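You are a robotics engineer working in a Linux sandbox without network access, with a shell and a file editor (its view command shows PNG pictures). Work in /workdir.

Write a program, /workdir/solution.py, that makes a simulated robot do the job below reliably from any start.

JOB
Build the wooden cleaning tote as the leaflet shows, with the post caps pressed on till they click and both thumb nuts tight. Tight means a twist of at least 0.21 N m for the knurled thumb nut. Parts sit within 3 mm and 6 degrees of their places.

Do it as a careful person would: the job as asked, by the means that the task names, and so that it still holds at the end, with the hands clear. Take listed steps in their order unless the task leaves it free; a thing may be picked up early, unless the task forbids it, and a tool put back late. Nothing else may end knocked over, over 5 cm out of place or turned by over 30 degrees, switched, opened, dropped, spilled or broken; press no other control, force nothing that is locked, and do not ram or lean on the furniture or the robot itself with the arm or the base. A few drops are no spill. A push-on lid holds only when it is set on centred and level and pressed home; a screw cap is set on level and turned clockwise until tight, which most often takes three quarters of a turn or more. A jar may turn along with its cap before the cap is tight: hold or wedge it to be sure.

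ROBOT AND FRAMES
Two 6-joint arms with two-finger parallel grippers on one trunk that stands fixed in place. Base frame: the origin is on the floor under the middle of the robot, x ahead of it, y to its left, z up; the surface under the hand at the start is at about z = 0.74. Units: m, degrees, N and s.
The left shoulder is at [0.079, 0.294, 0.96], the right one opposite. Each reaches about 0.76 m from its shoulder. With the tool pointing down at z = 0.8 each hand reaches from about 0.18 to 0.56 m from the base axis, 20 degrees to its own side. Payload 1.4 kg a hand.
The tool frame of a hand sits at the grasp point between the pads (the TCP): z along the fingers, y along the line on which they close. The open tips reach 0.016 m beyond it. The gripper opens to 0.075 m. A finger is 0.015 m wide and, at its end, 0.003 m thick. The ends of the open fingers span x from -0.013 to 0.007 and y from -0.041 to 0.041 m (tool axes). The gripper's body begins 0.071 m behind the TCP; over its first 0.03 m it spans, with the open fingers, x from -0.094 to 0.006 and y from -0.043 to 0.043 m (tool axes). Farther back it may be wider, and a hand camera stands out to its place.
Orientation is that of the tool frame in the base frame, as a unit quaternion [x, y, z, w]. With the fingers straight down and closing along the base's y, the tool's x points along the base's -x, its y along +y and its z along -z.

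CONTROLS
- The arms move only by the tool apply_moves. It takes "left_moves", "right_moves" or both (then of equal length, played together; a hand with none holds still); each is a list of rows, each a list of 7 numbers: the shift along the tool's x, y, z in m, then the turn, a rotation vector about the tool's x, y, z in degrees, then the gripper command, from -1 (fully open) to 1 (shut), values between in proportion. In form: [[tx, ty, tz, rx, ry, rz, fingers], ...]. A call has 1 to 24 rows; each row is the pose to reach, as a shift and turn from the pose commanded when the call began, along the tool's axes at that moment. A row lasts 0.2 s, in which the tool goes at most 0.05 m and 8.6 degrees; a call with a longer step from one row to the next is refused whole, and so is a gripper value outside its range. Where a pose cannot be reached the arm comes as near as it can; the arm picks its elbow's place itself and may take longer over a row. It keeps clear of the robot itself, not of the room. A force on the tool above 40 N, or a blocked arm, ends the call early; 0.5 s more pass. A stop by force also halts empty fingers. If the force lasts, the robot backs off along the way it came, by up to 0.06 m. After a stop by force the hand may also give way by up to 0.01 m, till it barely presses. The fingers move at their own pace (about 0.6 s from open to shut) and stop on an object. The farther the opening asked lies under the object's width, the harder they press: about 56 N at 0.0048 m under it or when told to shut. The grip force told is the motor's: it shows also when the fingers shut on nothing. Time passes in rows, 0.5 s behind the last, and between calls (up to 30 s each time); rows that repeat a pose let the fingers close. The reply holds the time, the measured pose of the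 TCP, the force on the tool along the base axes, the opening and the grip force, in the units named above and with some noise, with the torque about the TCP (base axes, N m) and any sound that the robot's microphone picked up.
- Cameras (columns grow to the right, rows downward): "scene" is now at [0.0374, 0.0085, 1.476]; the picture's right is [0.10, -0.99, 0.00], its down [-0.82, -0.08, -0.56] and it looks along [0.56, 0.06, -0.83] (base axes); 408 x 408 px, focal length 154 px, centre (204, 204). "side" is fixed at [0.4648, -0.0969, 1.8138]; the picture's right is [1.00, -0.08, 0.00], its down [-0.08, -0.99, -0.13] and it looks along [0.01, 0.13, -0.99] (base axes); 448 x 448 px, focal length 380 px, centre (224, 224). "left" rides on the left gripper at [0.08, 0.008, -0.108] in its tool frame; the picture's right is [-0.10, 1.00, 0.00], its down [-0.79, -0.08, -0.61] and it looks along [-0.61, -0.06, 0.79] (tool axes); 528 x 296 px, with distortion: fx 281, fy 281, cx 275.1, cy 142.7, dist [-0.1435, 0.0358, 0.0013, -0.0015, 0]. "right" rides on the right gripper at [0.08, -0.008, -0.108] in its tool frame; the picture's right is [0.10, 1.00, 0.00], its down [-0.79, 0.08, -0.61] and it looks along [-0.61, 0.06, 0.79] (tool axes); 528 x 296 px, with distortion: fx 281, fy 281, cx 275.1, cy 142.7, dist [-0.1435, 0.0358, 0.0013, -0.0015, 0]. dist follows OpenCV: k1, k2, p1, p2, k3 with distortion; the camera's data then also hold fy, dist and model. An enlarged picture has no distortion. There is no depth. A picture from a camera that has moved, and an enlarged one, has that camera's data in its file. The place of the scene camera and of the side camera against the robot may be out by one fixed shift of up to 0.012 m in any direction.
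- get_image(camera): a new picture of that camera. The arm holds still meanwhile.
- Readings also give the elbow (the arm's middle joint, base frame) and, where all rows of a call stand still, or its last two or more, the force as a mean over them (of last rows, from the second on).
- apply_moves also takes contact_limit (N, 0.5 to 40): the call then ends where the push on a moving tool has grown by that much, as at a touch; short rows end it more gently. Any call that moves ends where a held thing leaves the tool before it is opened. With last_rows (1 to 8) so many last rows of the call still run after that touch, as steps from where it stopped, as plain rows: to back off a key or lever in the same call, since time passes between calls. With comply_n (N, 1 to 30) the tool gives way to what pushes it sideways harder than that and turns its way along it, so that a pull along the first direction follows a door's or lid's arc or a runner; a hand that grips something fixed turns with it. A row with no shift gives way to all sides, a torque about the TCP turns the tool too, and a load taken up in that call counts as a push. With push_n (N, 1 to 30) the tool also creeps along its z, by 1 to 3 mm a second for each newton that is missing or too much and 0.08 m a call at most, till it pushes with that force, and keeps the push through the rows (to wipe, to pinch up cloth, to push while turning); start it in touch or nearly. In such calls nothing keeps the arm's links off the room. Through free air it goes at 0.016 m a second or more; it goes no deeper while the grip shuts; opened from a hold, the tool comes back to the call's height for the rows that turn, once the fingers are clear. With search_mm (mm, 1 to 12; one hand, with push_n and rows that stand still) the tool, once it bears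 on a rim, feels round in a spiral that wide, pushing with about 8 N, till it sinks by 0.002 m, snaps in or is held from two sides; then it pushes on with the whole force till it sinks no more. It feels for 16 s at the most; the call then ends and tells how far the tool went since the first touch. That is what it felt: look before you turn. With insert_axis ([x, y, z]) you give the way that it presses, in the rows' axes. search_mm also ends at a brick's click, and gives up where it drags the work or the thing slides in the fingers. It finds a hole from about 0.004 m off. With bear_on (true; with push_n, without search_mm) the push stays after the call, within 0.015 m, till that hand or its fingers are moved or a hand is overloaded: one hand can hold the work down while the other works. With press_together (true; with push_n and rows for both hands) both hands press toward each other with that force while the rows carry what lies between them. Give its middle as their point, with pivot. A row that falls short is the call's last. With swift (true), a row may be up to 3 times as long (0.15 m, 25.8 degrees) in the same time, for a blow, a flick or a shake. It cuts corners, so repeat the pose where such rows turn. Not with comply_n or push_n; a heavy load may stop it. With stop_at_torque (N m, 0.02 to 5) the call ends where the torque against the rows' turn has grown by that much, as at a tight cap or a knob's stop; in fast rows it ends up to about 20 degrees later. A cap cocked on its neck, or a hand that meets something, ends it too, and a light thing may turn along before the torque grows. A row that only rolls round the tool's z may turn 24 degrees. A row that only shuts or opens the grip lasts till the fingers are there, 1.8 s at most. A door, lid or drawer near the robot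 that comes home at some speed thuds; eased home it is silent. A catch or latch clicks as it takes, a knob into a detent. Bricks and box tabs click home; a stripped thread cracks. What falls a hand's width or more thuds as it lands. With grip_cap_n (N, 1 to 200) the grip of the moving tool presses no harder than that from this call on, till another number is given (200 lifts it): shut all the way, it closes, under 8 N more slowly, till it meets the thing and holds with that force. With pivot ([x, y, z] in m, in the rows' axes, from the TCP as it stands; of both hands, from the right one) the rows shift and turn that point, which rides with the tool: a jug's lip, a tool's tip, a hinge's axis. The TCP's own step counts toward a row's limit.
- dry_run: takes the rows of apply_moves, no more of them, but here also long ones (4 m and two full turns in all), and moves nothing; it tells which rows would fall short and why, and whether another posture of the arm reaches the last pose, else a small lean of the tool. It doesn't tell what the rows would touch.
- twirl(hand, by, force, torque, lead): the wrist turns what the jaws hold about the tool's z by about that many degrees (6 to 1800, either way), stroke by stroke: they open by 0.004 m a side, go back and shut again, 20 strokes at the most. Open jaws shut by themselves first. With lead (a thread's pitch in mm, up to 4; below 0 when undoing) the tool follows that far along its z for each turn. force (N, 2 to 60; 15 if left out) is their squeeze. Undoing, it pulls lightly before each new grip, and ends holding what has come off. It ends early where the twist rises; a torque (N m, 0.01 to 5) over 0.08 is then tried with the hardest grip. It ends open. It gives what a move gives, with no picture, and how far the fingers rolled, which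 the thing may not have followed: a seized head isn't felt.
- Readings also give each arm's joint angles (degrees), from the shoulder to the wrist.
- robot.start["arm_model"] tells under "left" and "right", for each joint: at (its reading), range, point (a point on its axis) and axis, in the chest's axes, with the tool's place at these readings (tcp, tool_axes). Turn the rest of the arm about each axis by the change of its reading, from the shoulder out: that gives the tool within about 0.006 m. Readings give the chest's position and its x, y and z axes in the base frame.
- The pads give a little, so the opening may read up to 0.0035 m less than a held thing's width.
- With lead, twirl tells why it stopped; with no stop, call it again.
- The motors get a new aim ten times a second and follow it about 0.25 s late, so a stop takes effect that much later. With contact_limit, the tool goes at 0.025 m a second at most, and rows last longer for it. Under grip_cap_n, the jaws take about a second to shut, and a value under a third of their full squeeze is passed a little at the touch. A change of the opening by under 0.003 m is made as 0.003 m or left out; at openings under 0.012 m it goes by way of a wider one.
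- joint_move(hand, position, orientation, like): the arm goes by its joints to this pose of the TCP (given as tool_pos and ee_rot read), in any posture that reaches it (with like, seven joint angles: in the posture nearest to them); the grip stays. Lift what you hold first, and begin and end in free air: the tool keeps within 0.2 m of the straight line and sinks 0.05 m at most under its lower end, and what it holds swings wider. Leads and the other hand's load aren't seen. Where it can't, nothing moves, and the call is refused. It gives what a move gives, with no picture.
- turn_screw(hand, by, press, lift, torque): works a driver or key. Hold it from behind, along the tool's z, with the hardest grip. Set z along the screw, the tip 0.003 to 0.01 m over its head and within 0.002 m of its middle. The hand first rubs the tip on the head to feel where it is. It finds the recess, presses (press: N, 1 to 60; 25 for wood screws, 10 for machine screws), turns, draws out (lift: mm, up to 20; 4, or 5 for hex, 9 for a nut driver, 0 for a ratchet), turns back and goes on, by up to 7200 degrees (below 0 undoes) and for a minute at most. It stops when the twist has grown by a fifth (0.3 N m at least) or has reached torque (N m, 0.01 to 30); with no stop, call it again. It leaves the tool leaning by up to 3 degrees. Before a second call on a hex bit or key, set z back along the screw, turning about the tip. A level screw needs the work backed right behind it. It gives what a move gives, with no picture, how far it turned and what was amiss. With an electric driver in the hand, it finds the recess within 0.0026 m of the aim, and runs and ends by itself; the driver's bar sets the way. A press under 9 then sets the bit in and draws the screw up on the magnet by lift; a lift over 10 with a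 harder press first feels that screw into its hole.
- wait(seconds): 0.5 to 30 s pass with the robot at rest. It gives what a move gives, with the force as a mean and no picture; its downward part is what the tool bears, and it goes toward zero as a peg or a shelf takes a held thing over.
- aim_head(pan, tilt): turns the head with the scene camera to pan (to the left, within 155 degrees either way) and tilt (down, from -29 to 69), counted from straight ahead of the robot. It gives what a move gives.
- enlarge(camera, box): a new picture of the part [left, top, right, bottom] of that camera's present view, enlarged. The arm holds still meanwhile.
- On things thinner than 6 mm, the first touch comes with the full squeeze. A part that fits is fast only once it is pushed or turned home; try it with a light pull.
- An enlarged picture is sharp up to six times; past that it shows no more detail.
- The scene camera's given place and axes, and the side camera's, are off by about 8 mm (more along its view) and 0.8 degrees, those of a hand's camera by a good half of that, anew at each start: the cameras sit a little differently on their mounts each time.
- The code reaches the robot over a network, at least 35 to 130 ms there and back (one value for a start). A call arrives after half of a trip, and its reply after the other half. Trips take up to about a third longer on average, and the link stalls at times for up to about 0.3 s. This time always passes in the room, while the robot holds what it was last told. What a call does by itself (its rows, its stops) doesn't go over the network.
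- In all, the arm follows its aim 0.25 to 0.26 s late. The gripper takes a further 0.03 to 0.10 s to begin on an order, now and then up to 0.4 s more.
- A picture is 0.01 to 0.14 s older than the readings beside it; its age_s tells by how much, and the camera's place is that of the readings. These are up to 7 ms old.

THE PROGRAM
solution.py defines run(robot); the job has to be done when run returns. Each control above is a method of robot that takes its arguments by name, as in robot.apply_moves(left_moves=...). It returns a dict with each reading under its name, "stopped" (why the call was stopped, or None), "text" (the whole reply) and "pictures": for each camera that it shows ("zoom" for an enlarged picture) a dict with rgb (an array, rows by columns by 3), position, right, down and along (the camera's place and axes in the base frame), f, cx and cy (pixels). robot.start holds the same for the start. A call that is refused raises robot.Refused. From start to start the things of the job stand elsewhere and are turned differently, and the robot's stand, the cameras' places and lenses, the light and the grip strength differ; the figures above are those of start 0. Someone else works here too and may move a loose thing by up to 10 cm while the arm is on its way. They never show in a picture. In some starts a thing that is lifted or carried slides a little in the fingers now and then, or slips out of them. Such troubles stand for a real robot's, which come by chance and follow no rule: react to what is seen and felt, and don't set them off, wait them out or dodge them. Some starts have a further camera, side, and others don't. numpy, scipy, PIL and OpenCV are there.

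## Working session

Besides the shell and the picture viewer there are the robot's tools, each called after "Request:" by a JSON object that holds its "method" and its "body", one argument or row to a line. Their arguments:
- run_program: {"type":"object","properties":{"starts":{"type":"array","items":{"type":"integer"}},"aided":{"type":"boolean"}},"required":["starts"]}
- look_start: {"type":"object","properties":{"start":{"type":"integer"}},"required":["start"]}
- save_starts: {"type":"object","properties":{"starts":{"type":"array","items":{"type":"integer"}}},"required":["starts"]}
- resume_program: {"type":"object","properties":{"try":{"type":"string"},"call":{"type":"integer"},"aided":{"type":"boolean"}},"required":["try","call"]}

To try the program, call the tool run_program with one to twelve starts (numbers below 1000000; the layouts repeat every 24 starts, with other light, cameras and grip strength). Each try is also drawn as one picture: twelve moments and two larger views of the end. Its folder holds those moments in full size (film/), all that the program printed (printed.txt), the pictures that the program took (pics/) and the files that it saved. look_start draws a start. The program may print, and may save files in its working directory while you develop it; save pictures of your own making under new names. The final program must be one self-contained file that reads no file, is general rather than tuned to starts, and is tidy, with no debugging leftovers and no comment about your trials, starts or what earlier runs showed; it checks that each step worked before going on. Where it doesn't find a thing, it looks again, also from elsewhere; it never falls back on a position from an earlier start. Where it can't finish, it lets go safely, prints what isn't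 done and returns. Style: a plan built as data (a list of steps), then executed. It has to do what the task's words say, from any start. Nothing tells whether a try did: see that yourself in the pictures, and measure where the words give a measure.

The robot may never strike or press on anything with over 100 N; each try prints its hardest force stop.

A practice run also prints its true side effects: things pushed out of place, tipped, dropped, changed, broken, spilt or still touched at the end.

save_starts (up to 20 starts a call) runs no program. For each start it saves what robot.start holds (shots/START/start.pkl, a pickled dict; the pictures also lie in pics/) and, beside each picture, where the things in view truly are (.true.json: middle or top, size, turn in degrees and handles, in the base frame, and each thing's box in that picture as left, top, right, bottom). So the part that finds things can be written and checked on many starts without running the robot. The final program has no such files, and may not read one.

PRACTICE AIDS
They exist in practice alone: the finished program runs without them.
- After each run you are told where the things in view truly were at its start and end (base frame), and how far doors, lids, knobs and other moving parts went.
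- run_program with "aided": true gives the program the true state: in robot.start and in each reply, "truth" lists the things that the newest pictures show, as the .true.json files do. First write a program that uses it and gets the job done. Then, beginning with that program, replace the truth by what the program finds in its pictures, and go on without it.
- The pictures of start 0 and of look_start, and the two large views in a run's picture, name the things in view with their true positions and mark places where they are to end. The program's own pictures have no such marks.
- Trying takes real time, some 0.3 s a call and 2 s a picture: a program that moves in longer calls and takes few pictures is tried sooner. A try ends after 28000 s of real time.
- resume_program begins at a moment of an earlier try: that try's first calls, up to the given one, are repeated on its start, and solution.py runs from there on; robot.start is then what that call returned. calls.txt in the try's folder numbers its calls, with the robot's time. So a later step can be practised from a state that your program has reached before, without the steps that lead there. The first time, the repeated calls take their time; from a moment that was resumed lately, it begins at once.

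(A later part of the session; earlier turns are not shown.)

```bash
cd /workdir && ls && wc -l src/* solution.py && cat build.sh && cat sm.sh
```

```text
__pycache__
a1.py
a2.py
a3.py
a4.py
a5.py
a6.py
a7.py
build.sh
dev.py
exp.py
explib.py
kin.py
kinlib.py
mont.py
pics
plot.py
runs
sh.sh
shots
sm.sh
solution.py
src
start0
tmp
v0.py
   130 src/00_head.py
    65 src/10_kin.py
   242 src/20_shapes.py
   227 src/30_vision.py
   117 src/35_filter.py
   284 src/38_world.py
   121 src/40_space.py
   184 src/50_arm.py
   372 src/60_choose.py
   415 src/70_job.py
   298 src/75_insert.py
    66 src/80_plan.py
  2643 solution.py
  5164 total
#!/bin/bash
# usage: build.sh [extra dev files...]
cd /workdir; cat src/*.py "$@" > solution.py; python3 -m py_compile solution.py && echo built $(wc -l < solution.py)
#!/bin/bash
# summary of a run: sm.sh NNN
for d in /workdir/runs/$1_start*; do echo "== ${d##*/} $(grep END $d/out.txt | tail -1)"; grep "PRINT\|CRASH\|left the tool\|heard: [^s]" $d/out.txt | grep -v "REPLY.*torque grew" | cut -c1-130 | sed 's/  */ /g' | awk '{k=$0; sub(/^[^]]*\]/,"",k); if(k!=p) print; p=k}' | head -${2:-14}; done
```

```bash
cd /workdir && cat src/80_plan.py && cat tmp/hooks.py
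```

```text
# -------------------------------------------------------------------- plan

def place(x, y, z, yaw=0):
    return shift(x * MM, y * MM, z * MM) @ turn("z", yaw * DEG)


BETWEEN_PILLARS = [[place(0, y, 0, yaw), place(0, 0, 0, yaw)] for y in (-45, 45) for yaw in (-25, 25)]
BESIDE_STUDS = [[place(0, y, 0)] for y in (-45, 45)]
POSTS = [Seat(f"corner post {k + 1}", "post", None, place(x, y, 50)) for k, (x, y) in enumerate(CORNERS)]
DIVIDER = Seat("yellow divider", "panel", "yellow", place(0, 0, 52, 90), BETWEEN_PILLARS)
SIDE_PANELS = [Seat(f"white side panel {k + 1}", "panel", "white", place(x / 2, y, 52),
                    [[place(x / 8, 0, 4), place(0, 0, 10)]]) for k, (x, y) in enumerate(CORNERS)]
END_PANELS = [Seat(f"blue end panel {k + 1}", "panel", "blue", place(x, 0, 52, 90)) for k, x in enumerate((110, -110))]
CAPS = [Seat(f"post cap {k + 1}", "cap", None, place(x, y, 101)) for k, (x, y) in enumerate(CORNERS)]
BAR = Seat("handle bar", "bar", None, place(0, 0, 172, 90), BESIDE_STUDS)
NUTS = [Seat(f"thumb nut {k + 1}", "nut", None, place(x, y, 188)) for k, (x, y) in enumerate(MIDDLES)]
SEATS = [*POSTS, DIVIDER, *SIDE_PANELS, *END_PANELS, *CAPS, BAR, *NUTS]

Step = namedtuple("Step", "name skill arguments")
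PLAN = [
    Step("survey the table", Job.survey, ()),
    Step("calibrate the arms", Job.calibrate, ()),
    Step("look for hidden parts", Job.look_around, ()),
    Step("draw the rack within reach", Job.draw_rack_near, ()),
    Step("set the base within reach", Job.bring_base, (SEATS,)),
    *[Step("put in the " + seat.name, Job.install, (seat,)) for seat in POSTS],
    Step("lay out the parts that the tote would hem in", Job.lay_out, (SEATS,)),
    *[Step("put in the " + seat.name, Job.install, (seat,)) for seat in [DIVIDER, *SIDE_PANELS, *END_PANELS, *CAPS, BAR]],
    *[Step("screw on the " + seat.name, Job.tighten, (seat,)) for seat in NUTS],
    Step("put the rack back", Job.put_rack_back, ()),
    Step("take the hands clear", Job.use, (None,)),
]
RETREAT = [
    Step("lift the hands", Job.back_off, ()),
    Step("put away the held part", Job.empty_hand, ()),
    Step("set down the held part", Job.empty_hand, (None, False)),
    Step("open the hands", Job.open_hands, ()),
    Step("take the hands clear", Job.use, (None,)),
]
ATTEMPTS = 12


def attempt(job, step, attempts):
    """Tries a step until it has worked, recovering from each trouble; a second stop by force ends it."""
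    troubles = []
    while len(troubles) < attempts and sum(isinstance(trouble, Blocked) for trouble in troubles) < 2:
        try:
            if troubles and not isinstance(troubles[-1], Misjudged):
                job.recover()
            step.skill(job, *step.arguments)
            return True
        except (Trouble, ValueError, job.robot.Refused) as trouble:
            print(f"{step.name}: {trouble}")
            troubles.append(trouble)
    return False


def run(robot, plan=PLAN):
    job = Job(robot)
    for index, step in enumerate(plan):
        if not attempt(job, step, ATTEMPTS):
            for way_out in RETREAT:
                attempt(job, way_out, 2)
            print("Not done:", "; ".join(step.name for step in plan[index:]))
            return
    print("The tote is built.")


# ==== dev hooks
import sys, time, pickle, os, traceback, builtins
np.set_printoptions(precision=1, suppress=True, linewidth=220)
DEV = dict(n=0, t=0.0, truth=[], job=None, t0=time.time(), calls=0, keep=False, plan=None)
def log(*a): builtins.print('[%4d %4.0f]' % (DEV['calls'], DEV['t']), *a, file=DEV['out'])
def print(*a): log("PRINT", *a, traceback.format_exc() if isinstance(sys.exc_info()[1], ValueError) else "")
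class Spy:
    def __init__(s, r): s.r = r; s.start = r.start; s.Refused = r.Refused
    def __getattr__(s, k):
        def f(**kw):
            rep = getattr(s.r, k)(**kw); DEV['calls'] += 1
            DEV['t'] = rep.get('t', DEV['t']); DEV['truth'] = rep.get('truth') or DEV['truth']
            extra = [l for l in rep['text'].split('\n') if k in ('apply_moves', 'twirl', 'wait') and l.strip() and not l.startswith(('left_', 'right_', 'chest', 'head', 't:', 'truth', 'stops so far', 'left joints allow', 'right joints allow'))]
            if rep.get('stopped') or extra: log('REPLY', k, rep.get('stopped'), extra)
            return rep
        return f
def truth_err(thing):
    if not DEV['truth'] or not thing.known(): return ''
    c = apply(thing.world(), thing.shape.ball()[0])
    ts = [t for t in DEV['truth'] if thing.kind in t['name']]
    if not ts: return ''
    t = min(ts, key=lambda t: norm(c - t['centre']))
    return 'err %s tilt %s' % ((c - t['centre']) * 1e3, t['tilt']) if norm(c - t['centre']) < .03 else 'err far'
def overlay(pic, items, bad):
    im = np.ascontiguousarray((255 * (np.clip(pic.rgb[:, :, ::-1], 0, 255) / 255.) ** .75).astype(np.uint8))
    k = 1.5 if im.shape[1] < 600 else 1
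    im = cv2.resize(im, None, fx=k, fy=k, interpolation=cv2.INTER_CUBIC)
    for fit, T in items:
        for u in ((pic.project(apply(T, fit.visible(T, 1200)[0])) + .5) * k).astype(int): im[u[1], u[0]] = (0, 0, 255) if bad else (0, 255, 0)
    return im
_best = Fit.best
def best(s, twists=None):
    m = _best(s, twists)
    if m is not None: DEV.setdefault('fits', []).append((s, m))
    return m
Fit.best = best
_update = Belief.update
def update(s, frame, camera, match): DEV['used'] = match; _update(s, frame, camera, match)
Belief.update = update
_observe = World.observe
def observe(s, pic, thing, whole=False, slacks=()):
    DEV['fits'] = []; before = inverse(pic.camera.world()) @ thing.world()
    r = _observe(s, pic, thing, whole, slacks); fits = DEV['fits']; DEV['n'] += 1
    if fits:
        k = [m is DEV['used'] for _, m in fits].index(True) if r else 0; f, m = fits[k]
        log('  see#%d' % DEV['n'], thing.kind, r, 's%.2f e%d su%.0f' % (m.score, m.evidence, f.surprise(m)), 'tier%d/%d' % (k, len(fits)), f.colour(m.T, ()), 'd', to_twist(inverse(before) @ m.T) / ([MM] * 3 + [DEG] * 3), truth_err(thing))
        cv2.imwrite('o%04d.jpg' % DEV['n'], overlay(pic, [(f, m.T)], not r), [cv2.IMWRITE_JPEG_QUALITY, 80])
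        if (DEV['keep'] or (thing.kind == 'panel' and isinstance(thing.parent, Tool))) and pic.camera is not s.head:
            pickle.dump(dict(kind=thing.kind, held=isinstance(thing.parent, Tool), seated=thing.parent is s.base, rgb=pic.raw, f=pic.f, c=pic.centre + .5, dist=pic.dist, covered=pic.covered, T=m.T, ok=r, prior=(f.T, f.cov), cast=pic.camera.cast,
                         kids=[(c.kind, c.seat) for c in s.children(thing)] if whole else [],
                         others=[(t.kind, inverse(pic.camera.world()) @ t.world()) for t in s.things if t.known() and t is not thing and t.kind in KINDS and not (whole and t.parent is thing)]), open('k%04d.pkl' % DEV['n'], 'wb'))
    else: log('  see', thing.kind, r)
    return r
World.observe = observe
_pic = Picture.__init__
def pic_init(s, data, camera): _pic(s, data, camera); s.raw = data['rgb']
Picture.__init__ = pic_init
def traced(cls, name, show=lambda s, a, r: ''):
    fn = getattr(cls, name)
    def w(s, *a, **k):
        t = time.process_time(); r = fn(s, *a, **k); log(' ' + name, show(s, a, r), '(%.1f)' % (time.process_time() - t)); return r
    setattr(cls, name, w)
def where(arm):
    T = arm.tool.world(); return '%s p%s q%s' % (arm.side[0], (T[:3, 3] * 1e3).round(), (arm.tool.q / DEG).round())
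traced(Arm, 'swing', lambda s, a, r: where(s))
_route = Space.route
def route(s, a, b, **k):
    r = _route(s, a, b, **k); q = np.linspace(r[:-1], r[1:], 31, axis=1).reshape(-1, 6); room = s.room(q)[0] * 1e3
    log('  route room %.0f mid %.0f %.0f' % (room[0], room[12:-12].min(), room[-1]), 'via', (r[1:3] / DEG).round().astype(int).ravel()); return r
Space.route = route
traced(Arm, 'grip', lambda s, a, r: '%.1f' % (s.gap() * 1e3))
traced(Arm, 'settle', lambda s, a, r: '%s %s' % (r, (s.miss(a[0], a[1]) * 1e3).ravel()))
traced(Planner, 'carry', lambda s, a, r: '%.1f %s' % (r.cost, r.arm and r.arm.side))
traced(Planner, 'ferry', lambda s, a, r: '%s %s %.1f %s %s' % (a[0].kind, a[0].world()[:2, 3] * 1e3, r[0].cost, r[0].arm and r[0].arm.side, r[0].arm and r[1][:2, 3] * 1e3))
traced(Planner, 'hindrance', lambda s, a, r: '%s by %s' % (a[0].kind, r[0] and r[0].kind))
traced(Planner, 'hemmed_in', lambda s, a, r: [(t.kind, (t.world()[:2, 3] * 1e3).round()) for t in r])
traced(Planner, 'best_haul', lambda s, a, r: '%s %.1f %s %s -> %s turn %.0f blockers %s' % (a[0].kind, r.cost, r.arm.side, r.path[0][:2, 3] * 1e3, r.path[-1][:2, 3] * 1e3, wrap(heading(r.path[-1]) - heading(r.path[0])) / DEG, [t.kind for t in r.blockers]))
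traced(Insertion, 'lower', lambda s, a, r: '%s %s %.1f' % (s.seat.kind, r, s.height() * 1e3))
traced(Job, 'check_seat', lambda s, a, r: '%s %s %s' % (a[1].kind, (a[1].T[:3, 3] - a[1].seat[:3, 3]) * 1e3, truth_err(a[1])))
traced(Job, 'recover', lambda s, a, r: 'missing %s' % [t.kind for t in s.world.missing()])
traced(Job, 'survey', lambda s, a, r: 'missing %s' % [t.kind for t in s.world.missing()])
traced(World, 'find', lambda s, a, r: '%s %s %s' % (a[1].kind, r, a[1].world()[:3, 3] * 1e3 if r else ''))
traced(Tightening, 'sight', lambda s, a, r: 'h %.1f yaw %.1f %s' % (s.height() * 1e3, heading(s.world.base.world()) / DEG, s.world.base.world()[:2, 3] * 1e3))
traced(Tightening, 'prove', lambda s, a, r: '%s %s' % (r, tq(s.arm)))
traced(Tightening, 'turn_once', lambda s, a, r: '%s n%d' % (r, len(s.stroke)))
def tq(arm):
    F = np.array(arm.reply[arm.side + '_ft_force']); M = np.array(arm.reply[arm.side + '_torque'])
    return 'Mz %.2f F %s lag %.1f q6 %.1f' % (M[2], F, to_twist(inverse(arm.read()) @ arm.command)[5] / DEG, arm.tool.q[5] / DEG)
import re
START = int((re.findall(r'start(\d+)', os.getcwd()) or [-1])[0])
_send = Arm.send
def send(s, commands, torque=None):
    r = _send(s, commands, torque)
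    if torque: log('    turned', r, tq(s))
    ins = DEV.get('ins')
    if ins and ins.arm is s and s.load():
        e = apply(inverse(ins.fixture.world() @ ins.seat.T), apply(s.tool.world(), ins.points())) - apply(ins.turn, ins.feet)
        lag = (s.command[:3, 3] - s.read()[:3, 3]) * 1e3
        log('    .%d' % len(commands), (e[:1 + (abs(ins.feet[0, 0]) > .001)] * 1e3).ravel(), 'lag', lag, 'F', np.array(s.reply[s.side + '_ft_force']), 'M', np.array(s.reply[s.side + '_torque']) * 1e3)
    return r
Arm.send = send
_ins = Insertion.run
def ins_run(s):
    DEV['ins'] = s
    try: _ins(s)
    finally: DEV['ins'] = None
Insertion.run = ins_run
def seated_truth():
    log('TRUTH', [(t['name'][-4:], t['foot_top_z'], t['tilt']) for t in DEV['truth'] if t['foot_top_z'][0] > .747 or t['tilt'] > 3])
_attempt = attempt
def attempt(job, step, n):
    log('STEP', step.name, 'real %.0f cpu %.0f' % (time.time() - DEV['t0'], time.process_time()))
    return _attempt(job, step, n)
_run = run
def run(robot):
    DEV['out'] = open('out.txt', 'w', buffering=1)
    log(os.getcwd())
    try: _run(Spy(robot), DEV['plan'] or PLAN)
    except Exception: log('CRASH', traceback.format_exc()); builtins.print('CRASH')
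    seated_truth(); log('END real %.0f cpu %.0f' % (time.time() - DEV['t0'], time.process_time()))
```

```bash
cd /workdir && export OMP_NUM_THREADS=1 && (timeout 500 python3 tmp/reh.py 6 17 > tmp/r1.txt 2>&1 &) ; timeout 500 python3 tmp/reh.py 12 14 2>&1 | tail -8; sleep 5; tail -8 tmp/r1.txt; ./build.sh tmp/hooks.py
```

```text
12 OK   t 940 cpu 29 maxcost 1.7 putdowns 5 hauls ['r', 'b', 'r'] strokes ['31', '31']
14 OK   t 1049 cpu 34 maxcost 1.5 putdowns 7 hauls ['r', 'b', 'r'] strokes ['30', '31']
6 OK   t 923 cpu 35 maxcost 1.8 putdowns 5 hauls ['b'] strokes ['21', '31']
17 OK   t 929 cpu 29 maxcost 2.8 putdowns 5 hauls ['r', 'b', 'r'] strokes ['21', '31']
built 2643
```

Request:
{"method": "run_program", "body": {
  "starts": [54,89,33,34,35,40,42,43,44,47,60,62]
}}

```text
start 54: the program ran to its end; ended at 1703 s after 1079 calls; force stops 0; side effects: none; picture: runs/027_start54/film.png
truly, at the start (base frame, m): tote base middle [0.411, 0.065, 0.834], turned 91.0 degrees; grooved post middle [0.24, -0.094, 0.78], turned 67.0 degrees; grooved post middle [0.397, -0.15, 0.78], turned -76.0 degrees; grooved post middle [0.48, -0.214, 0.78], turned 70.0 degrees; grooved post middle [0.264, -0.146, 0.78], turned -64.0 degrees; tote panel middle [0.302, 0.358, 0.783], turned -100.0 degrees; tote panel middle [0.369, 0.346, 0.783], turned -100.0 degrees; tote panel middle [0.402, 0.34, 0.783], turned -100.0 degrees; tote panel middle [0.503, 0.323, 0.783], turned -100.0 degrees; tote panel middle [0.335, 0.352, 0.783], turned -100.0 degrees; tote panel middle [0.469, 0.328, 0.783], turned -100.0 degrees; tote panel middle [0.436, 0.334, 0.783], turned -100.0 degrees; handle bar middle [0.26, 0.051, 0.747], turned -21.0 degrees; post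 cap middle [0.187, -0.088, 0.751], turned -24.0 degrees; post cap middle [0.494, -0.405, 0.751], turned -136.0 degrees; post cap middle [0.43, -0.21, 0.751], turned 166.0 degrees
truly, at the end (base frame, m): tote base middle [0.395, 0.097, 0.834], turned 61.0 degrees; grooved post middle [0.294, 0.027, 0.79], turned -29.0 degrees; grooved post middle [0.39, -0.026, 0.79], turned -119.0 degrees; grooved post middle [0.4, 0.219, 0.79], turned -118.0 degrees; grooved post middle [0.497, 0.166, 0.79], turned 151.0 degrees; tote panel middle [0.469, 0.118, 0.792], turned -119.0 degrees; tote panel middle [0.321, 0.075, 0.792], turned 61.0 degrees; tote panel middle [0.416, 0.022, 0.792], turned 61.0 degrees; tote panel middle [0.374, 0.171, 0.792], turned -119.0 degrees; tote panel middle [0.343, 0.001, 0.792], turned 151.0 degrees; tote panel middle [0.449, 0.192, 0.792], turned 151.0 degrees; tote panel middle [0.395, 0.097, 0.792], turned 151.0 degrees; handle bar middle [0.395, 0.097, 0.912], turned 61.0 degrees; post cap middle [0.4, 0.219, 0.841], turned -172.0 degrees; post cap middle [0.496, 0.166, 0.841], turned 11.0 degrees; post cap middle [0.39, -0.026, 0.841], turned 137.0 degrees

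start 89: the program ran to its end; ended at 1737 s after 1186 calls; force stops 0; side effects: none; picture: runs/027_start89/film.png
truly, at the start (base frame, m): tote base middle [0.472, 0.1, 0.834], turned 87.0 degrees; grooved post middle [0.631, 0.08, 0.78], turned -101.0 degrees; grooved post middle [0.439, -0.283, 0.78], turned -54.0 degrees; grooved post middle [0.478, -0.11, 0.78], turned -6.0 degrees; grooved post middle [0.354, -0.408, 0.78], turned 105.0 degrees; tote panel middle [0.37, 0.3, 0.783], turned -73.0 degrees; tote panel middle [0.435, 0.32, 0.783], turned -73.0 degrees; tote panel middle [0.468, 0.33, 0.783], turned -73.0 degrees; tote panel middle [0.565, 0.36, 0.783], turned -73.0 degrees; tote panel middle [0.403, 0.31, 0.783], turned -73.0 degrees; tote panel middle [0.533, 0.35, 0.783], turned -73.0 degrees; tote panel middle [0.5, 0.34, 0.783], turned -73.0 degrees; handle bar middle [0.312, 0.071, 0.747], turned 42.0 degrees; post cap middle [0.353, -0.314, 0.751], turned 160.0 degrees; post cap middle [0.449, -0.182, 0.751], turned -17.0 degrees; post cap middle [0.378, -0.139, 0.751], turned 120.0 degrees
truly, at the end (base frame, m): tote base middle [0.326, 0.037, 0.834], turned 89.0 degrees; grooved post middle [0.273, 0.148, 0.79], turned -91.0 degrees; grooved post middle [0.38, -0.074, 0.79], turned 0.0 degrees; grooved post middle [0.382, 0.146, 0.79], turned -90.0 degrees; grooved post middle [0.27, -0.072, 0.79], turned 89.0 degrees; tote panel middle [0.382, 0.091, 0.792], turned -91.0 degrees; tote panel middle [0.271, -0.017, 0.792], turned -91.0 degrees; tote panel middle [0.38, -0.019, 0.792], turned -91.0 degrees; tote panel middle [0.272, 0.092, 0.792], turned 89.0 degrees; tote panel middle [0.325, -0.073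, 0.792], turned -1.0 degrees; tote panel middle [0.328, 0.147, 0.792], turned -1.0 degrees; tote panel middle [0.327, 0.037, 0.792], turned -1.0 degrees; handle bar middle [0.327, 0.036, 0.912], turned 89.0 degrees; post cap middle [0.382, 0.146, 0.841], turned -169.0 degrees; post cap middle [0.27, -0.073, 0.841], turned -48.0 degrees; post cap middle [0.38, -0.074, 0.841], turned 118.0 degrees

start 33: the program ran to its end; ended at 1652 s after 1071 calls; force stops 0; side effects: none; picture: runs/027_start33/film.png
truly, at the start (base frame, m): tote base middle [0.396, 0.187, 0.834], turned 3.0 degrees; grooved post middle [0.212, -0.213, 0.78], turned 172.0 degrees; grooved post middle [0.184, 0.056, 0.78], turned 6.0 degrees; grooved post middle [0.242, -0.026, 0.78], turned -144.0 degrees; grooved post middle [0.438, 0.071, 0.78], turned 2.0 degrees; tote panel middle [0.188, 0.426, 0.783], turned -89.0 degrees; tote panel middle [0.256, 0.426, 0.783], turned -89.0 degrees; tote panel middle [0.29, 0.427, 0.783], turned -89.0 degrees; tote panel middle [0.392, 0.428, 0.783], turned -89.0 degrees; tote panel middle [0.222, 0.426, 0.783], turned -89.0 degrees; tote panel middle [0.358, 0.428, 0.783], turned -89.0 degrees; tote panel middle [0.324, 0.427, 0.783], turned -89.0 degrees; handle bar middle [0.244, 0.314, 0.747], turned 88.0 degrees; post cap middle [0.359, 0.016, 0.751], turned 119.0 degrees; post cap middle [0.363, -0.096, 0.751], turned -28.0 degrees; post cap middle [0.366, -0.203, 0.751], turned -124.0 degrees
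truly, at the end (base frame, m): tote base middle [0.396, 0.187, 0.834], turned 3.0 degrees; grooved post middle [0.29, 0.126, 0.79], turned -178.0 degrees; grooved post middle [0.283, 0.236, 0.79], turned -87.0 degrees; grooved post middle [0.51, 0.138, 0.79], turned -88.0 degrees; grooved post middle [0.504, 0.247, 0.79], turned -177.0 degrees; tote panel middle [0.454, 0.135, 0.792], turned -177.0 degrees; tote panel middle [0.345, 0.129, 0.792], turned -177.0 degrees; tote panel middle [0.449, 0.245, 0.792], turned -177.0 degrees; tote panel middle [0.339, 0.239, 0.792], turned -177.0 degrees; tote panel middle [0.287, 0.181, 0.792], turned 93.0 degrees; tote panel middle [0.507, 0.192, 0.792], turned -87.0 degrees; tote panel middle [0.397, 0.186, 0.792], turned 93.0 degrees; handle bar middle [0.396, 0.187, 0.912], turned -177.0 degrees; post cap middle [0.503, 0.248, 0.841], turned 33.0 degrees; post cap middle [0.509, 0.138, 0.841], turned -70.0 degrees; post cap middle [0.29, 0.126, 0.841], turned 44.0 degrees

start 34: the program ran to its end; ended at 1751 s after 1180 calls; force stops 0; side effects: none; picture: runs/027_start34/film.png
truly, at the start (base frame, m): tote base middle [0.51, 0.13, 0.834], turned -90.0 degrees; grooved post middle [0.67, 0.092, 0.78], turned -129.0 degrees; grooved post middle [0.346, 0.119, 0.78], turned -39.0 degrees; grooved post middle [0.3, -0.107, 0.78], turned -21.0 degrees; grooved post middle [0.645, 0.199, 0.78], turned 5.0 degrees; tote panel middle [0.46, 0.418, 0.783], turned -117.0 degrees; tote panel middle [0.52, 0.386, 0.783], turned -117.0 degrees; tote panel middle [0.551, 0.371, 0.783], turned -117.0 degrees; tote panel middle [0.641, 0.324, 0.783], turned -117.0 degrees; tote panel middle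 [0.49, 0.402, 0.783], turned -117.0 degrees; tote panel middle [0.611, 0.339, 0.783], turned -117.0 degrees; tote panel middle [0.581, 0.355, 0.783], turned -117.0 degrees; handle bar middle [0.339, 0.24, 0.747], turned -18.0 degrees; post cap middle [0.501, -0.232, 0.751], turned 113.0 degrees; post cap middle [0.388, -0.126, 0.751], turned 178.0 degrees; post cap middle [0.502, -0.373, 0.751], turned -38.0 degrees
truly, at the end (base frame, m): tote base middle [0.411, 0.119, 0.834], turned -120.0 degrees; grooved post middle [0.419, 0.241, 0.79], turned 150.0 degrees; grooved post middle [0.404, -0.004, 0.79], turned 60.0 degrees; grooved post middle [0.31, 0.051, 0.79], turned -30.0 degrees; grooved post middle [0.514, 0.187, 0.79], turned -31.0 degrees; tote panel middle [0.486, 0.139, 0.792], turned -120.0 degrees; tote panel middle [0.337, 0.099, 0.792], turned 61.0 degrees; tote panel middle [0.432, 0.044, 0.792], turned 61.0 degrees; tote panel middle [0.392, 0.194, 0.792], turned -120.0 degrees; tote panel middle [0.357, 0.024, 0.792], turned 150.0 degrees; tote panel middle [0.466, 0.214, 0.792], turned 150.0 degrees; tote panel middle [0.412, 0.119, 0.792], turned 150.0 degrees; handle bar middle [0.412, 0.119, 0.912], turned -120.0 degrees; post cap middle [0.514, 0.187, 0.841], turned -22.0 degrees; post cap middle [0.404, -0.004, 0.841], turned -33.0 degrees; post cap middle [0.419, 0.242, 0.841], turned -37.0 degrees

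start 35: the program ran to its end; ended at 2263 s after 1376 calls; force stops 0; side effects: none; picture: runs/027_start35/film.png
truly, at the start (base frame, m): tote base middle [0.468, 0.039, 0.834], turned 170.0 degrees; grooved post middle [0.196, -0.378, 0.752], turned 178.0 degrees; grooved post middle [0.201, -0.342, 0.78], turned -117.0 degrees; grooved post middle [0.269, 0.033, 0.78], turned 69.0 degrees; grooved post middle [0.471, -0.253, 0.78], turned 172.0 degrees; tote panel middle [0.33, 0.284, 0.783], turned -105.0 degrees; tote panel middle [0.395, 0.267, 0.783], turned -105.0 degrees; tote panel middle [0.428, 0.258, 0.783], turned -105.0 degrees; tote panel middle [0.527, 0.232, 0.783], turned -105.0 degrees; tote panel middle [0.363, 0.275, 0.783], turned -105.0 degrees; tote panel middle [0.494, 0.241, 0.783], turned -105.0 degrees; tote panel middle [0.461, 0.249, 0.783], turned -105.0 degrees; handle bar middle [0.217, -0.08, 0.747], turned 63.0 degrees; post cap middle [0.463, -0.2, 0.751], turned 115.0 degrees; post cap middle [0.217, -0.162, 0.751], turned -163.0 degrees; post cap middle [0.438, -0.389, 0.751], turned -97.0 degrees
truly, at the end (base frame, m): tote base middle [0.366, 0.034, 0.834], turned -103.0 degrees; grooved post middle [0.395, -0.086, 0.79], turned 167.0 degrees; grooved post middle [0.288, -0.061, 0.79], turned -103.0 degrees; grooved post middle [0.337, 0.153, 0.79], turned 75.0 degrees; grooved post middle [0.444, 0.129, 0.79], turned 77.0 degrees; tote panel middle [0.3, -0.007, 0.792], turned -104.0 degrees; tote panel middle [0.432, 0.075, 0.792], turned 77.0 degrees; tote panel middle [0.325, 0.1, 0.792], turned 77.0 degrees; tote panel middle [0.407, -0.031, 0.792], turned 77.0 degrees; tote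 panel middle [0.39, 0.141, 0.792], turned 167.0 degrees; tote panel middle [0.341, -0.073, 0.792], turned 167.0 degrees; tote panel middle [0.366, 0.034, 0.792], turned 167.0 degrees; handle bar middle [0.366, 0.034, 0.912], turned 77.0 degrees; post cap middle [0.444, 0.129, 0.841], turned -163.0 degrees; post cap middle [0.337, 0.153, 0.841], turned 125.0 degrees; post cap middle [0.395, -0.086, 0.841], turned 146.0 degrees

start 40: the program ran to its end; ended at 666 s after 481 calls; force stops 0; side effects: none; picture: runs/027_start40/film.png
truly, at the start (base frame, m): tote base middle [0.499, 0.042, 0.834], turned -92.0 degrees; grooved post middle [0.316, -0.246, 0.78], turned 115.0 degrees; grooved post middle [0.645, 0.118, 0.78], turned 12.0 degrees; grooved post middle [0.37, -0.226, 0.78], turned -76.0 degrees; grooved post middle [0.432, -0.271, 0.78], turned -100.0 degrees; tote panel middle [0.448, 0.286, 0.783], turned -98.0 degrees; tote panel middle [0.515, 0.276, 0.783], turned -98.0 degrees; tote panel middle [0.549, 0.271, 0.783], turned -98.0 degrees; tote panel middle [0.65, 0.256, 0.783], turned -98.0 degrees; tote panel middle [0.482, 0.281, 0.783], turned -98.0 degrees; tote panel middle [0.616, 0.261, 0.783], turned -98.0 degrees; tote panel middle [0.583, 0.266, 0.783], turned -98.0 degrees; handle bar middle [0.317, 0.184, 0.747], turned 4.0 degrees; post cap middle [0.46, -0.345, 0.751], turned 85.0 degrees; post cap middle [0.526, -0.252, 0.751], turned -170.0 degrees; post cap middle [0.56, -0.324, 0.751], turned -47.0 degrees
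truly, at the end (base frame, m): tote base middle [0.361, 0.039, 0.834], turned -93.0 degrees; grooved post middle [0.3, -0.068, 0.79], turned 177.0 degrees; grooved post middle [0.311, 0.152, 0.79], turned 86.0 degrees; grooved post middle [0.411, -0.073, 0.79], turned -2.0 degrees; grooved post middle [0.421, 0.147, 0.79], turned -93.0 degrees; tote panel middle [0.345, 0.332, 0.783], turned -98.0 degrees; tote panel middle [0.412, 0.316, 0.783], turned -98.0 degrees; tote panel middle [0.446, 0.311, 0.783], turned -98.0 degrees; tote panel middle [0.547, 0.299, 0.783], turned -98.0 degrees; tote panel middle [0.378, 0.32, 0.783], turned -98.0 degrees; tote panel middle [0.511, 0.303, 0.783], turned -98.0 degrees; tote panel middle [0.477, 0.307, 0.783], turned -98.0 degrees; handle bar middle [0.386, 0.434, 0.747], turned 90.0 degrees; post cap middle [0.46, -0.345, 0.751], turned 85.0 degrees; post cap middle [0.526, -0.252, 0.751], turned -170.0 degrees; post cap middle [0.56, -0.324, 0.751], turned -47.0 degrees

start 42: the program ran to its end; ended at 1741 s after 1156 calls; force stops 0; side effects: none; picture: runs/027_start42/film.png
truly, at the start (base frame, m): tote base middle [0.518, 0.178, 0.834], turned -94.0 degrees; grooved post middle [0.552, -0.239, 0.78], turned 16.0 degrees; grooved post middle [0.348, -0.054, 0.78], turned 134.0 degrees; grooved post middle [0.551, -0.33, 0.78], turned -112.0 degrees; grooved post middle [0.451, -0.076, 0.78], turned -144.0 degrees; tote panel middle [0.429, 0.406, 0.783], turned -90.0 degrees; tote panel middle [0.497, 0.407, 0.783], turned -90.0 degrees; tote panel middle [0.531, 0.407, 0.783], turned -90.0 degrees; tote panel middle [0.633, 0.408, 0.783], turned -90.0 degrees; tote panel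 middle [0.463, 0.406, 0.783], turned -90.0 degrees; tote panel middle [0.599, 0.407, 0.783], turned -90.0 degrees; tote panel middle [0.565, 0.407, 0.783], turned -90.0 degrees; handle bar middle [0.339, 0.266, 0.747], turned 25.0 degrees; post cap middle [0.599, -0.172, 0.751], turned 10.0 degrees; post cap middle [0.311, -0.214, 0.751], turned 176.0 degrees; post cap middle [0.509, -0.06, 0.751], turned -50.0 degrees
truly, at the end (base frame, m): tote base middle [0.343, 0.163, 0.834], turned -94.0 degrees; grooved post middle [0.404, 0.269, 0.79], turned 86.0 degrees; grooved post middle [0.391, 0.05, 0.79], turned 87.0 degrees; grooved post middle [0.295, 0.276, 0.79], turned -4.0 degrees; grooved post middle [0.281, 0.056, 0.79], turned -93.0 degrees; tote panel middle [0.401, 0.214, 0.792], turned -93.0 degrees; tote panel middle [0.394, 0.104, 0.792], turned 86.0 degrees; tote panel middle [0.284, 0.111, 0.792], turned -94.0 degrees; tote panel middle [0.292, 0.221, 0.792], turned 86.0 degrees; tote panel middle [0.336, 0.053, 0.792], turned 177.0 degrees; tote panel middle [0.349, 0.273, 0.792], turned 177.0 degrees; tote panel middle [0.343, 0.163, 0.792], turned 177.0 degrees; handle bar middle [0.343, 0.163, 0.912], turned 87.0 degrees; post cap middle [0.405, 0.269, 0.841], turned -172.0 degrees; post cap middle [0.281, 0.056, 0.841], turned 172.0 degrees; post cap middle [0.391, 0.05, 0.841], turned -54.0 degrees

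start 43: the program ran to its end; ended at 1774 s after 1185 calls; force stops 0; side effects: none; picture: runs/027_start43/film.png
truly, at the start (base frame, m): tote base middle [0.663, 0.061, 0.834], turned -177.0 degrees; grooved post middle [0.5, -0.272, 0.78], turned -10.0 degrees; grooved post middle [0.353, -0.127, 0.78], turned 73.0 degrees; grooved post middle [0.485, -0.223, 0.78], turned 163.0 degrees; grooved post middle [0.402, -0.386, 0.78], turned 75.0 degrees; tote panel middle [0.406, 0.273, 0.783], turned -79.0 degrees; tote panel middle [0.472, 0.286, 0.783], turned -79.0 degrees; tote panel middle [0.506, 0.293, 0.783], turned -79.0 degrees; tote panel middle [0.606, 0.313, 0.783], turned -79.0 degrees; tote panel middle [0.439, 0.28, 0.783], turned -79.0 degrees; tote panel middle [0.572, 0.306, 0.783], turned -79.0 degrees; tote panel middle [0.539, 0.3, 0.783], turned -79.0 degrees; handle bar middle [0.41, 0.082, 0.747], turned -170.0 degrees; post cap middle [0.333, -0.398, 0.751], turned 117.0 degrees; post cap middle [0.446, -0.501, 0.751], turned 134.0 degrees; post cap middle [0.367, -0.058, 0.751], turned 21.0 degrees
truly, at the end (base frame, m): tote base middle [0.371, 0.055, 0.834], turned 91.0 degrees; grooved post middle [0.425, 0.165, 0.79], turned 2.0 degrees; grooved post middle [0.428, -0.055, 0.79], turned 93.0 degrees; grooved post middle [0.319, -0.057, 0.79], turned 91.0 degrees; grooved post middle [0.315, 0.164, 0.79], turned 0.0 degrees; tote panel middle [0.426, 0.111, 0.792], turned -89.0 degrees; tote panel middle [0.318, -0.002, 0.792], turned -89.0 degrees; tote panel middle [0.427, 0.001, 0.792], turned -89.0 degrees; tote panel middle [0.315, 0.109, 0.792], turned 91.0 degrees; tote panel middle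 [0.373, -0.056, 0.792], turned 1.0 degrees; tote panel middle [0.37, 0.164, 0.792], turned 1.0 degrees; tote panel middle [0.371, 0.055, 0.792], turned 1.0 degrees; handle bar middle [0.372, 0.055, 0.912], turned -89.0 degrees; post cap middle [0.318, -0.056, 0.841], turned -91.0 degrees; post cap middle [0.314, 0.164, 0.841], turned -150.0 degrees; post cap middle [0.428, -0.054, 0.841], turned -68.0 degrees

start 44: the program ran to its end; ended at 1593 s after 981 calls; force stops 0; side effects: none; picture: runs/027_start44/film.png
truly, at the start (base frame, m): tote base middle [0.442, 0.118, 0.834], turned -164.0 degrees; grooved post middle [0.263, -0.426, 0.78], turned -44.0 degrees; grooved post middle [0.456, -0.238, 0.78], turned 51.0 degrees; grooved post middle [0.234, -0.204, 0.78], turned 45.0 degrees; grooved post middle [0.462, -0.395, 0.78], turned 137.0 degrees; tote panel middle [0.366, 0.3, 0.783], turned -63.0 degrees; tote panel middle [0.427, 0.331, 0.783], turned -63.0 degrees; tote panel middle [0.457, 0.346, 0.783], turned -63.0 degrees; tote panel middle [0.549, 0.392, 0.783], turned -63.0 degrees; tote panel middle [0.397, 0.315, 0.783], turned -63.0 degrees; tote panel middle [0.518, 0.376, 0.783], turned -63.0 degrees; tote panel middle [0.488, 0.361, 0.783], turned -63.0 degrees; handle bar middle [0.367, -0.099, 0.747], turned 34.0 degrees; post cap middle [0.213, -0.059, 0.751], turned 2.0 degrees; post cap middle [0.47, -0.08, 0.751], turned 175.0 degrees; post cap middle [0.307, -0.352, 0.751], turned 6.0 degrees
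truly, at the end (base frame, m): tote base middle [0.333, 0.001, 0.834], turned -92.0 degrees; grooved post middle [0.274, -0.107, 0.79], turned -2.0 degrees; grooved post middle [0.282, 0.112, 0.79], turned 87.0 degrees; grooved post middle [0.391, 0.108, 0.79], turned 88.0 degrees; grooved post middle [0.384, -0.111, 0.79], turned -92.0 degrees; tote panel middle [0.276, -0.052, 0.792], turned -92.0 degrees; tote panel middle [0.389, 0.054, 0.792], turned -92.0 degrees; tote panel middle [0.279, 0.058, 0.792], turned -92.0 degrees; tote panel middle [0.386, -0.056, 0.792], turned -92.0 degrees; tote panel middle [0.336, 0.11, 0.792], turned -2.0 degrees; tote panel middle [0.328, -0.109, 0.792], turned -2.0 degrees; tote panel middle [0.333, 0.001, 0.792], turned -2.0 degrees; handle bar middle [0.333, 0.001, 0.912], turned 88.0 degrees; post cap middle [0.282, 0.113, 0.841], turned -117.0 degrees; post cap middle [0.392, 0.109, 0.841], turned -127.0 degrees; post cap middle [0.274, -0.107, 0.841], turned -42.0 degrees

start 47: the program ran to its end; ended at 1759 s after 1111 calls; force stops 0; side effects: none; picture: runs/027_start47/film.png
truly, at the start (base frame, m): tote base middle [0.478, 0.121, 0.834], turned 82.0 degrees; grooved post middle [0.516, -0.299, 0.78], turned -179.0 degrees; grooved post middle [0.533, -0.184, 0.78], turned -123.0 degrees; grooved post middle [0.499, -0.064, 0.78], turned 12.0 degrees; grooved post middle [0.474, -0.329, 0.78], turned 106.0 degrees; tote panel middle [0.281, 0.38, 0.783], turned -100.0 degrees; tote panel middle [0.348, 0.368, 0.783], turned -100.0 degrees; tote panel middle [0.381, 0.362, 0.783], turned -100.0 degrees; tote panel middle [0.482, 0.344, 0.783], turned -100.0 degrees; tote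 panel middle [0.315, 0.374, 0.783], turned -100.0 degrees; tote panel middle [0.448, 0.35, 0.783], turned -100.0 degrees; tote panel middle [0.415, 0.356, 0.783], turned -100.0 degrees; handle bar middle [0.295, -0.014, 0.747], turned 111.0 degrees; post cap middle [0.566, -0.423, 0.751], turned -20.0 degrees; post cap middle [0.43, -0.116, 0.751], turned 62.0 degrees; post cap middle [0.256, -0.211, 0.751], turned 76.0 degrees
truly, at the end (base frame, m): tote base middle [0.395, 0.117, 0.834], turned 68.0 degrees; grooved post middle [0.385, 0.24, 0.79], turned 68.0 degrees; grooved post middle [0.404, -0.005, 0.79], turned -112.0 degrees; grooved post middle [0.486, 0.199, 0.79], turned 68.0 degrees; grooved post middle [0.302, 0.036, 0.79], turned 66.0 degrees; tote panel middle [0.466, 0.147, 0.792], turned -112.0 degrees; tote panel middle [0.323, 0.088, 0.792], turned 68.0 degrees; tote panel middle [0.425, 0.046, 0.792], turned 68.0 degrees; tote panel middle [0.365, 0.189, 0.792], turned -112.0 degrees; tote panel middle [0.435, 0.219, 0.792], turned 158.0 degrees; tote panel middle [0.353, 0.015, 0.792], turned 158.0 degrees; tote panel middle [0.394, 0.118, 0.792], turned 158.0 degrees; handle bar middle [0.395, 0.118, 0.912], turned -112.0 degrees; post cap middle [0.385, 0.24, 0.841], turned -26.0 degrees; post cap middle [0.405, -0.005, 0.841], turned -155.0 degrees; post cap middle [0.303, 0.036, 0.841], turned 25.0 degrees

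start 60: the program ran to its end; ended at 1635 s after 1073 calls; force stops 0; side effects: none; picture: runs/027_start60/film.png
truly, at the start (base frame, m): tote base middle [0.64, 0.066, 0.834], turned -178.0 degrees; grooved post middle [0.421, 0.057, 0.78], turned -137.0 degrees; grooved post middle [0.371, -0.123, 0.78], turned 112.0 degrees; grooved post middle [0.447, -0.238, 0.78], turned 111.0 degrees; grooved post middle [0.288, -0.123, 0.78], turned 74.0 degrees; tote panel middle [0.364, 0.32, 0.783], turned -84.0 degrees; tote panel middle [0.432, 0.327, 0.783], turned -84.0 degrees; tote panel middle [0.466, 0.33, 0.783], turned -84.0 degrees; tote panel middle [0.567, 0.34, 0.783], turned -84.0 degrees; tote panel middle [0.398, 0.324, 0.783], turned -84.0 degrees; tote panel middle [0.533, 0.337, 0.783], turned -84.0 degrees; tote panel middle [0.5, 0.334, 0.783], turned -84.0 degrees; handle bar middle [0.407, 0.154, 0.747], turned 99.0 degrees; post cap middle [0.451, -0.055, 0.751], turned -151.0 degrees; post cap middle [0.533, -0.203, 0.751], turned -92.0 degrees; post cap middle [0.287, -0.284, 0.751], turned -13.0 degrees
truly, at the end (base frame, m): tote base middle [0.421, 0.161, 0.834], turned -177.0 degrees; grooved post middle [0.528, 0.22, 0.79], turned -86.0 degrees; grooved post middle [0.533, 0.111, 0.79], turned 92.0 degrees; grooved post middle [0.314, 0.101, 0.79], turned -179.0 degrees; grooved post middle [0.308, 0.21, 0.79], turned 93.0 degrees; tote panel middle [0.363, 0.212, 0.792], turned 3.0 degrees; tote panel middle [0.478, 0.108, 0.792], turned 3.0 degrees; tote panel middle [0.472, 0.218, 0.792], turned 3.0 degrees; tote panel middle [0.368, 0.103, 0.792], turned -177.0 degrees; tote panel middle [0.311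, 0.155, 0.792], turned 93.0 degrees; tote panel middle [0.53, 0.165, 0.792], turned 92.0 degrees; tote panel middle [0.42, 0.16, 0.792], turned 93.0 degrees; handle bar middle [0.42, 0.161, 0.912], turned 3.0 degrees; post cap middle [0.528, 0.221, 0.841], turned 152.0 degrees; post cap middle [0.313, 0.101, 0.841], turned 135.0 degrees; post cap middle [0.533, 0.111, 0.841], turned 35.0 degrees

start 62: the program ran to its end; ended at 2658 s after 1612 calls; force stops 0; side effects: none; picture: runs/027_start62/film.png
truly, at the start (base frame, m): tote base middle [0.485, 0.099, 0.834], turned -93.0 degrees; grooved post middle [0.418, -0.233, 0.78], turned -162.0 degrees; grooved post middle [0.408, -0.083, 0.78], turned 146.0 degrees; grooved post middle [0.419, -0.144, 0.78], turned -102.0 degrees; grooved post middle [0.493, -0.23, 0.78], turned -80.0 degrees; tote panel middle [0.388, 0.337, 0.783], turned -75.0 degrees; tote panel middle [0.454, 0.355, 0.783], turned -75.0 degrees; tote panel middle [0.487, 0.363, 0.783], turned -75.0 degrees; tote panel middle [0.585, 0.39, 0.783], turned -75.0 degrees; tote panel middle [0.421, 0.346, 0.783], turned -75.0 degrees; tote panel middle [0.552, 0.381, 0.783], turned -75.0 degrees; tote panel middle [0.52, 0.372, 0.783], turned -75.0 degrees; handle bar middle [0.289, 0.025, 0.747], turned 140.0 degrees; post cap middle [0.545, -0.127, 0.751], turned -96.0 degrees; post cap middle [0.486, -0.071, 0.751], turned 68.0 degrees; post cap middle [0.257, -0.093, 0.751], turned 4.0 degrees
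truly, at the end (base frame, m): tote base middle [0.342, 0.104, 0.834], turned -93.0 degrees; grooved post middle [0.403, 0.21, 0.79], turned 87.0 degrees; grooved post middle [0.391, -0.009, 0.79], turned 88.0 degrees; grooved post middle [0.281, -0.004, 0.79], turned -93.0 degrees; grooved post middle [0.293, 0.216, 0.79], turned -3.0 degrees; tote panel middle [0.4, 0.156, 0.792], turned 87.0 degrees; tote panel middle [0.284, 0.052, 0.792], turned 87.0 degrees; tote panel middle [0.394, 0.046, 0.792], turned 87.0 degrees; tote panel middle [0.29, 0.162, 0.792], turned -93.0 degrees; tote panel middle [0.336, -0.007, 0.792], turned -3.0 degrees; tote panel middle [0.348, 0.213, 0.792], turned -3.0 degrees; tote panel middle [0.342, 0.103, 0.792], turned 177.0 degrees; handle bar middle [0.342, 0.103, 0.912], turned 87.0 degrees; post cap middle [0.293, 0.217, 0.841], turned 81.0 degrees; post cap middle [0.281, -0.003, 0.841], turned 140.0 degrees; post cap middle [0.391, -0.009, 0.841], turned 150.0 degrees
```

```bash
cd /workdir && cp -r src tmp/src_v5 && ./sm.sh 027 24
```

```text
== 027_start33 [1071 1651] END real 2371 cpu 168
[ 183 298] PRINT put in the corner post 4: the post stands otherwise than was thought 
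[ 338 521] PRINT put in the white side panel 2: something holds the hand back 
[1071 1651] PRINT The tote is built. 
== 027_start34 [1180 1751] END real 2488 cpu 164
[ 447 625] PRINT put in the white side panel 3: the panel stands otherwise than was thought 
[1180 1751] PRINT The tote is built. 
== 027_start35 [1376 2263] END real 2636 cpu 202
[ 833 1264] REPLY apply_moves stopped in row 7 (right hand): the held thing left the tool; the commanded pose is now the measured 
[ 833 1264] PRINT screw on the thumb nut 1: the arm was stopped in row 7 (right hand): the held thing left the tool; the commanded
[ 974 1541] PRINT screw on the thumb nut 2: there is no way to get at a nut 
[1048 1675] PRINT screw on the thumb nut 2: no thumb nut 2 is to be seen 
[1265 2071] PRINT screw on the thumb nut 2: there is no way to get at a nut 
[1302 2134] PRINT screw on the thumb nut 2: no thumb nut 2 is to be seen 
[1376 2263] PRINT Not done: screw on the thumb nut 2; put the rack back; take the hands clear 
== 027_start40 [ 481  632] END real 1016 cpu 132
[ 105 197] PRINT set the base within reach: something has been moved 
[ 362 563] REPLY apply_moves stopped in row 7 (left hand): the held thing left the tool; the commanded pose is now the measured o
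[ 362 563] PRINT lay out the parts that the tote would hem in: the arm was stopped in row 7 (left hand): the held thing left the 
[ 395 617] PRINT put in the yellow divider: no yellow divider is to be seen 
[ 399 630] PRINT put in the yellow divider: something holds the hand back 
[ 409 632] PRINT put in the yellow divider: no yellow divider is to be seen 
[ 481 632] PRINT Not done: put in the yellow divider; put in the white side panel 1; put in the white side panel 2; put in the wh
== 027_start42 [1156 1740] END real 2416 cpu 181
[1007 1490] PRINT screw on the thumb nut 2: the nut does not go in 
[1156 1740] PRINT The tote is built. 
== 027_start43 [1185 1774] END real 2379 cpu 170
[ 806 1132] PRINT put in the handle bar: something has been moved 
[1185 1774] PRINT The tote is built. 
== 027_start44 [ 981 1593] END real 2241 cpu 160
[ 981 1593] PRINT The tote is built. 
== 027_start47 [1111 1759] END real 2415 cpu 148
[ 146 237] PRINT put in the corner post 1: the post does not go in 
[1111 1759] PRINT The tote is built. 
== 027_start54 [1079 1703] END real 2401 cpu 158
[1079 1703] PRINT The tote is built. 
== 027_start60 [1073 1635] END real 2336 cpu 183
[ 80 139] PRINT set the base within reach: the bar stands otherwise than was thought 
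[1073 1635] PRINT The tote is built. 
== 027_start62 [1612 2658] END real 3701 cpu 246
[ 988 1520] REPLY apply_moves stopped in row 6 (right hand): the held thing left the tool; the commanded pose is now the measured 
[ 988 1520] PRINT screw on the thumb nut 2: the arm was stopped in row 6 (right hand): the held thing left the tool; the commanded
[1071 1664] PRINT screw on the thumb nut 2: the nut does not run down its stud 
[1612 2658] PRINT Not done: screw on the thumb nut 2; put the rack back; take the hands clear 
== 027_start89 [1186 1737] END real 2462 cpu 184
[ 779 1101] PRINT screw on the thumb nut 1: the nut is not as it was seen before 
[ 804 1132] PRINT screw on the thumb nut 1: the wrist has no room to turn the nut 
[1186 1737] PRINT The tote is built. 
```

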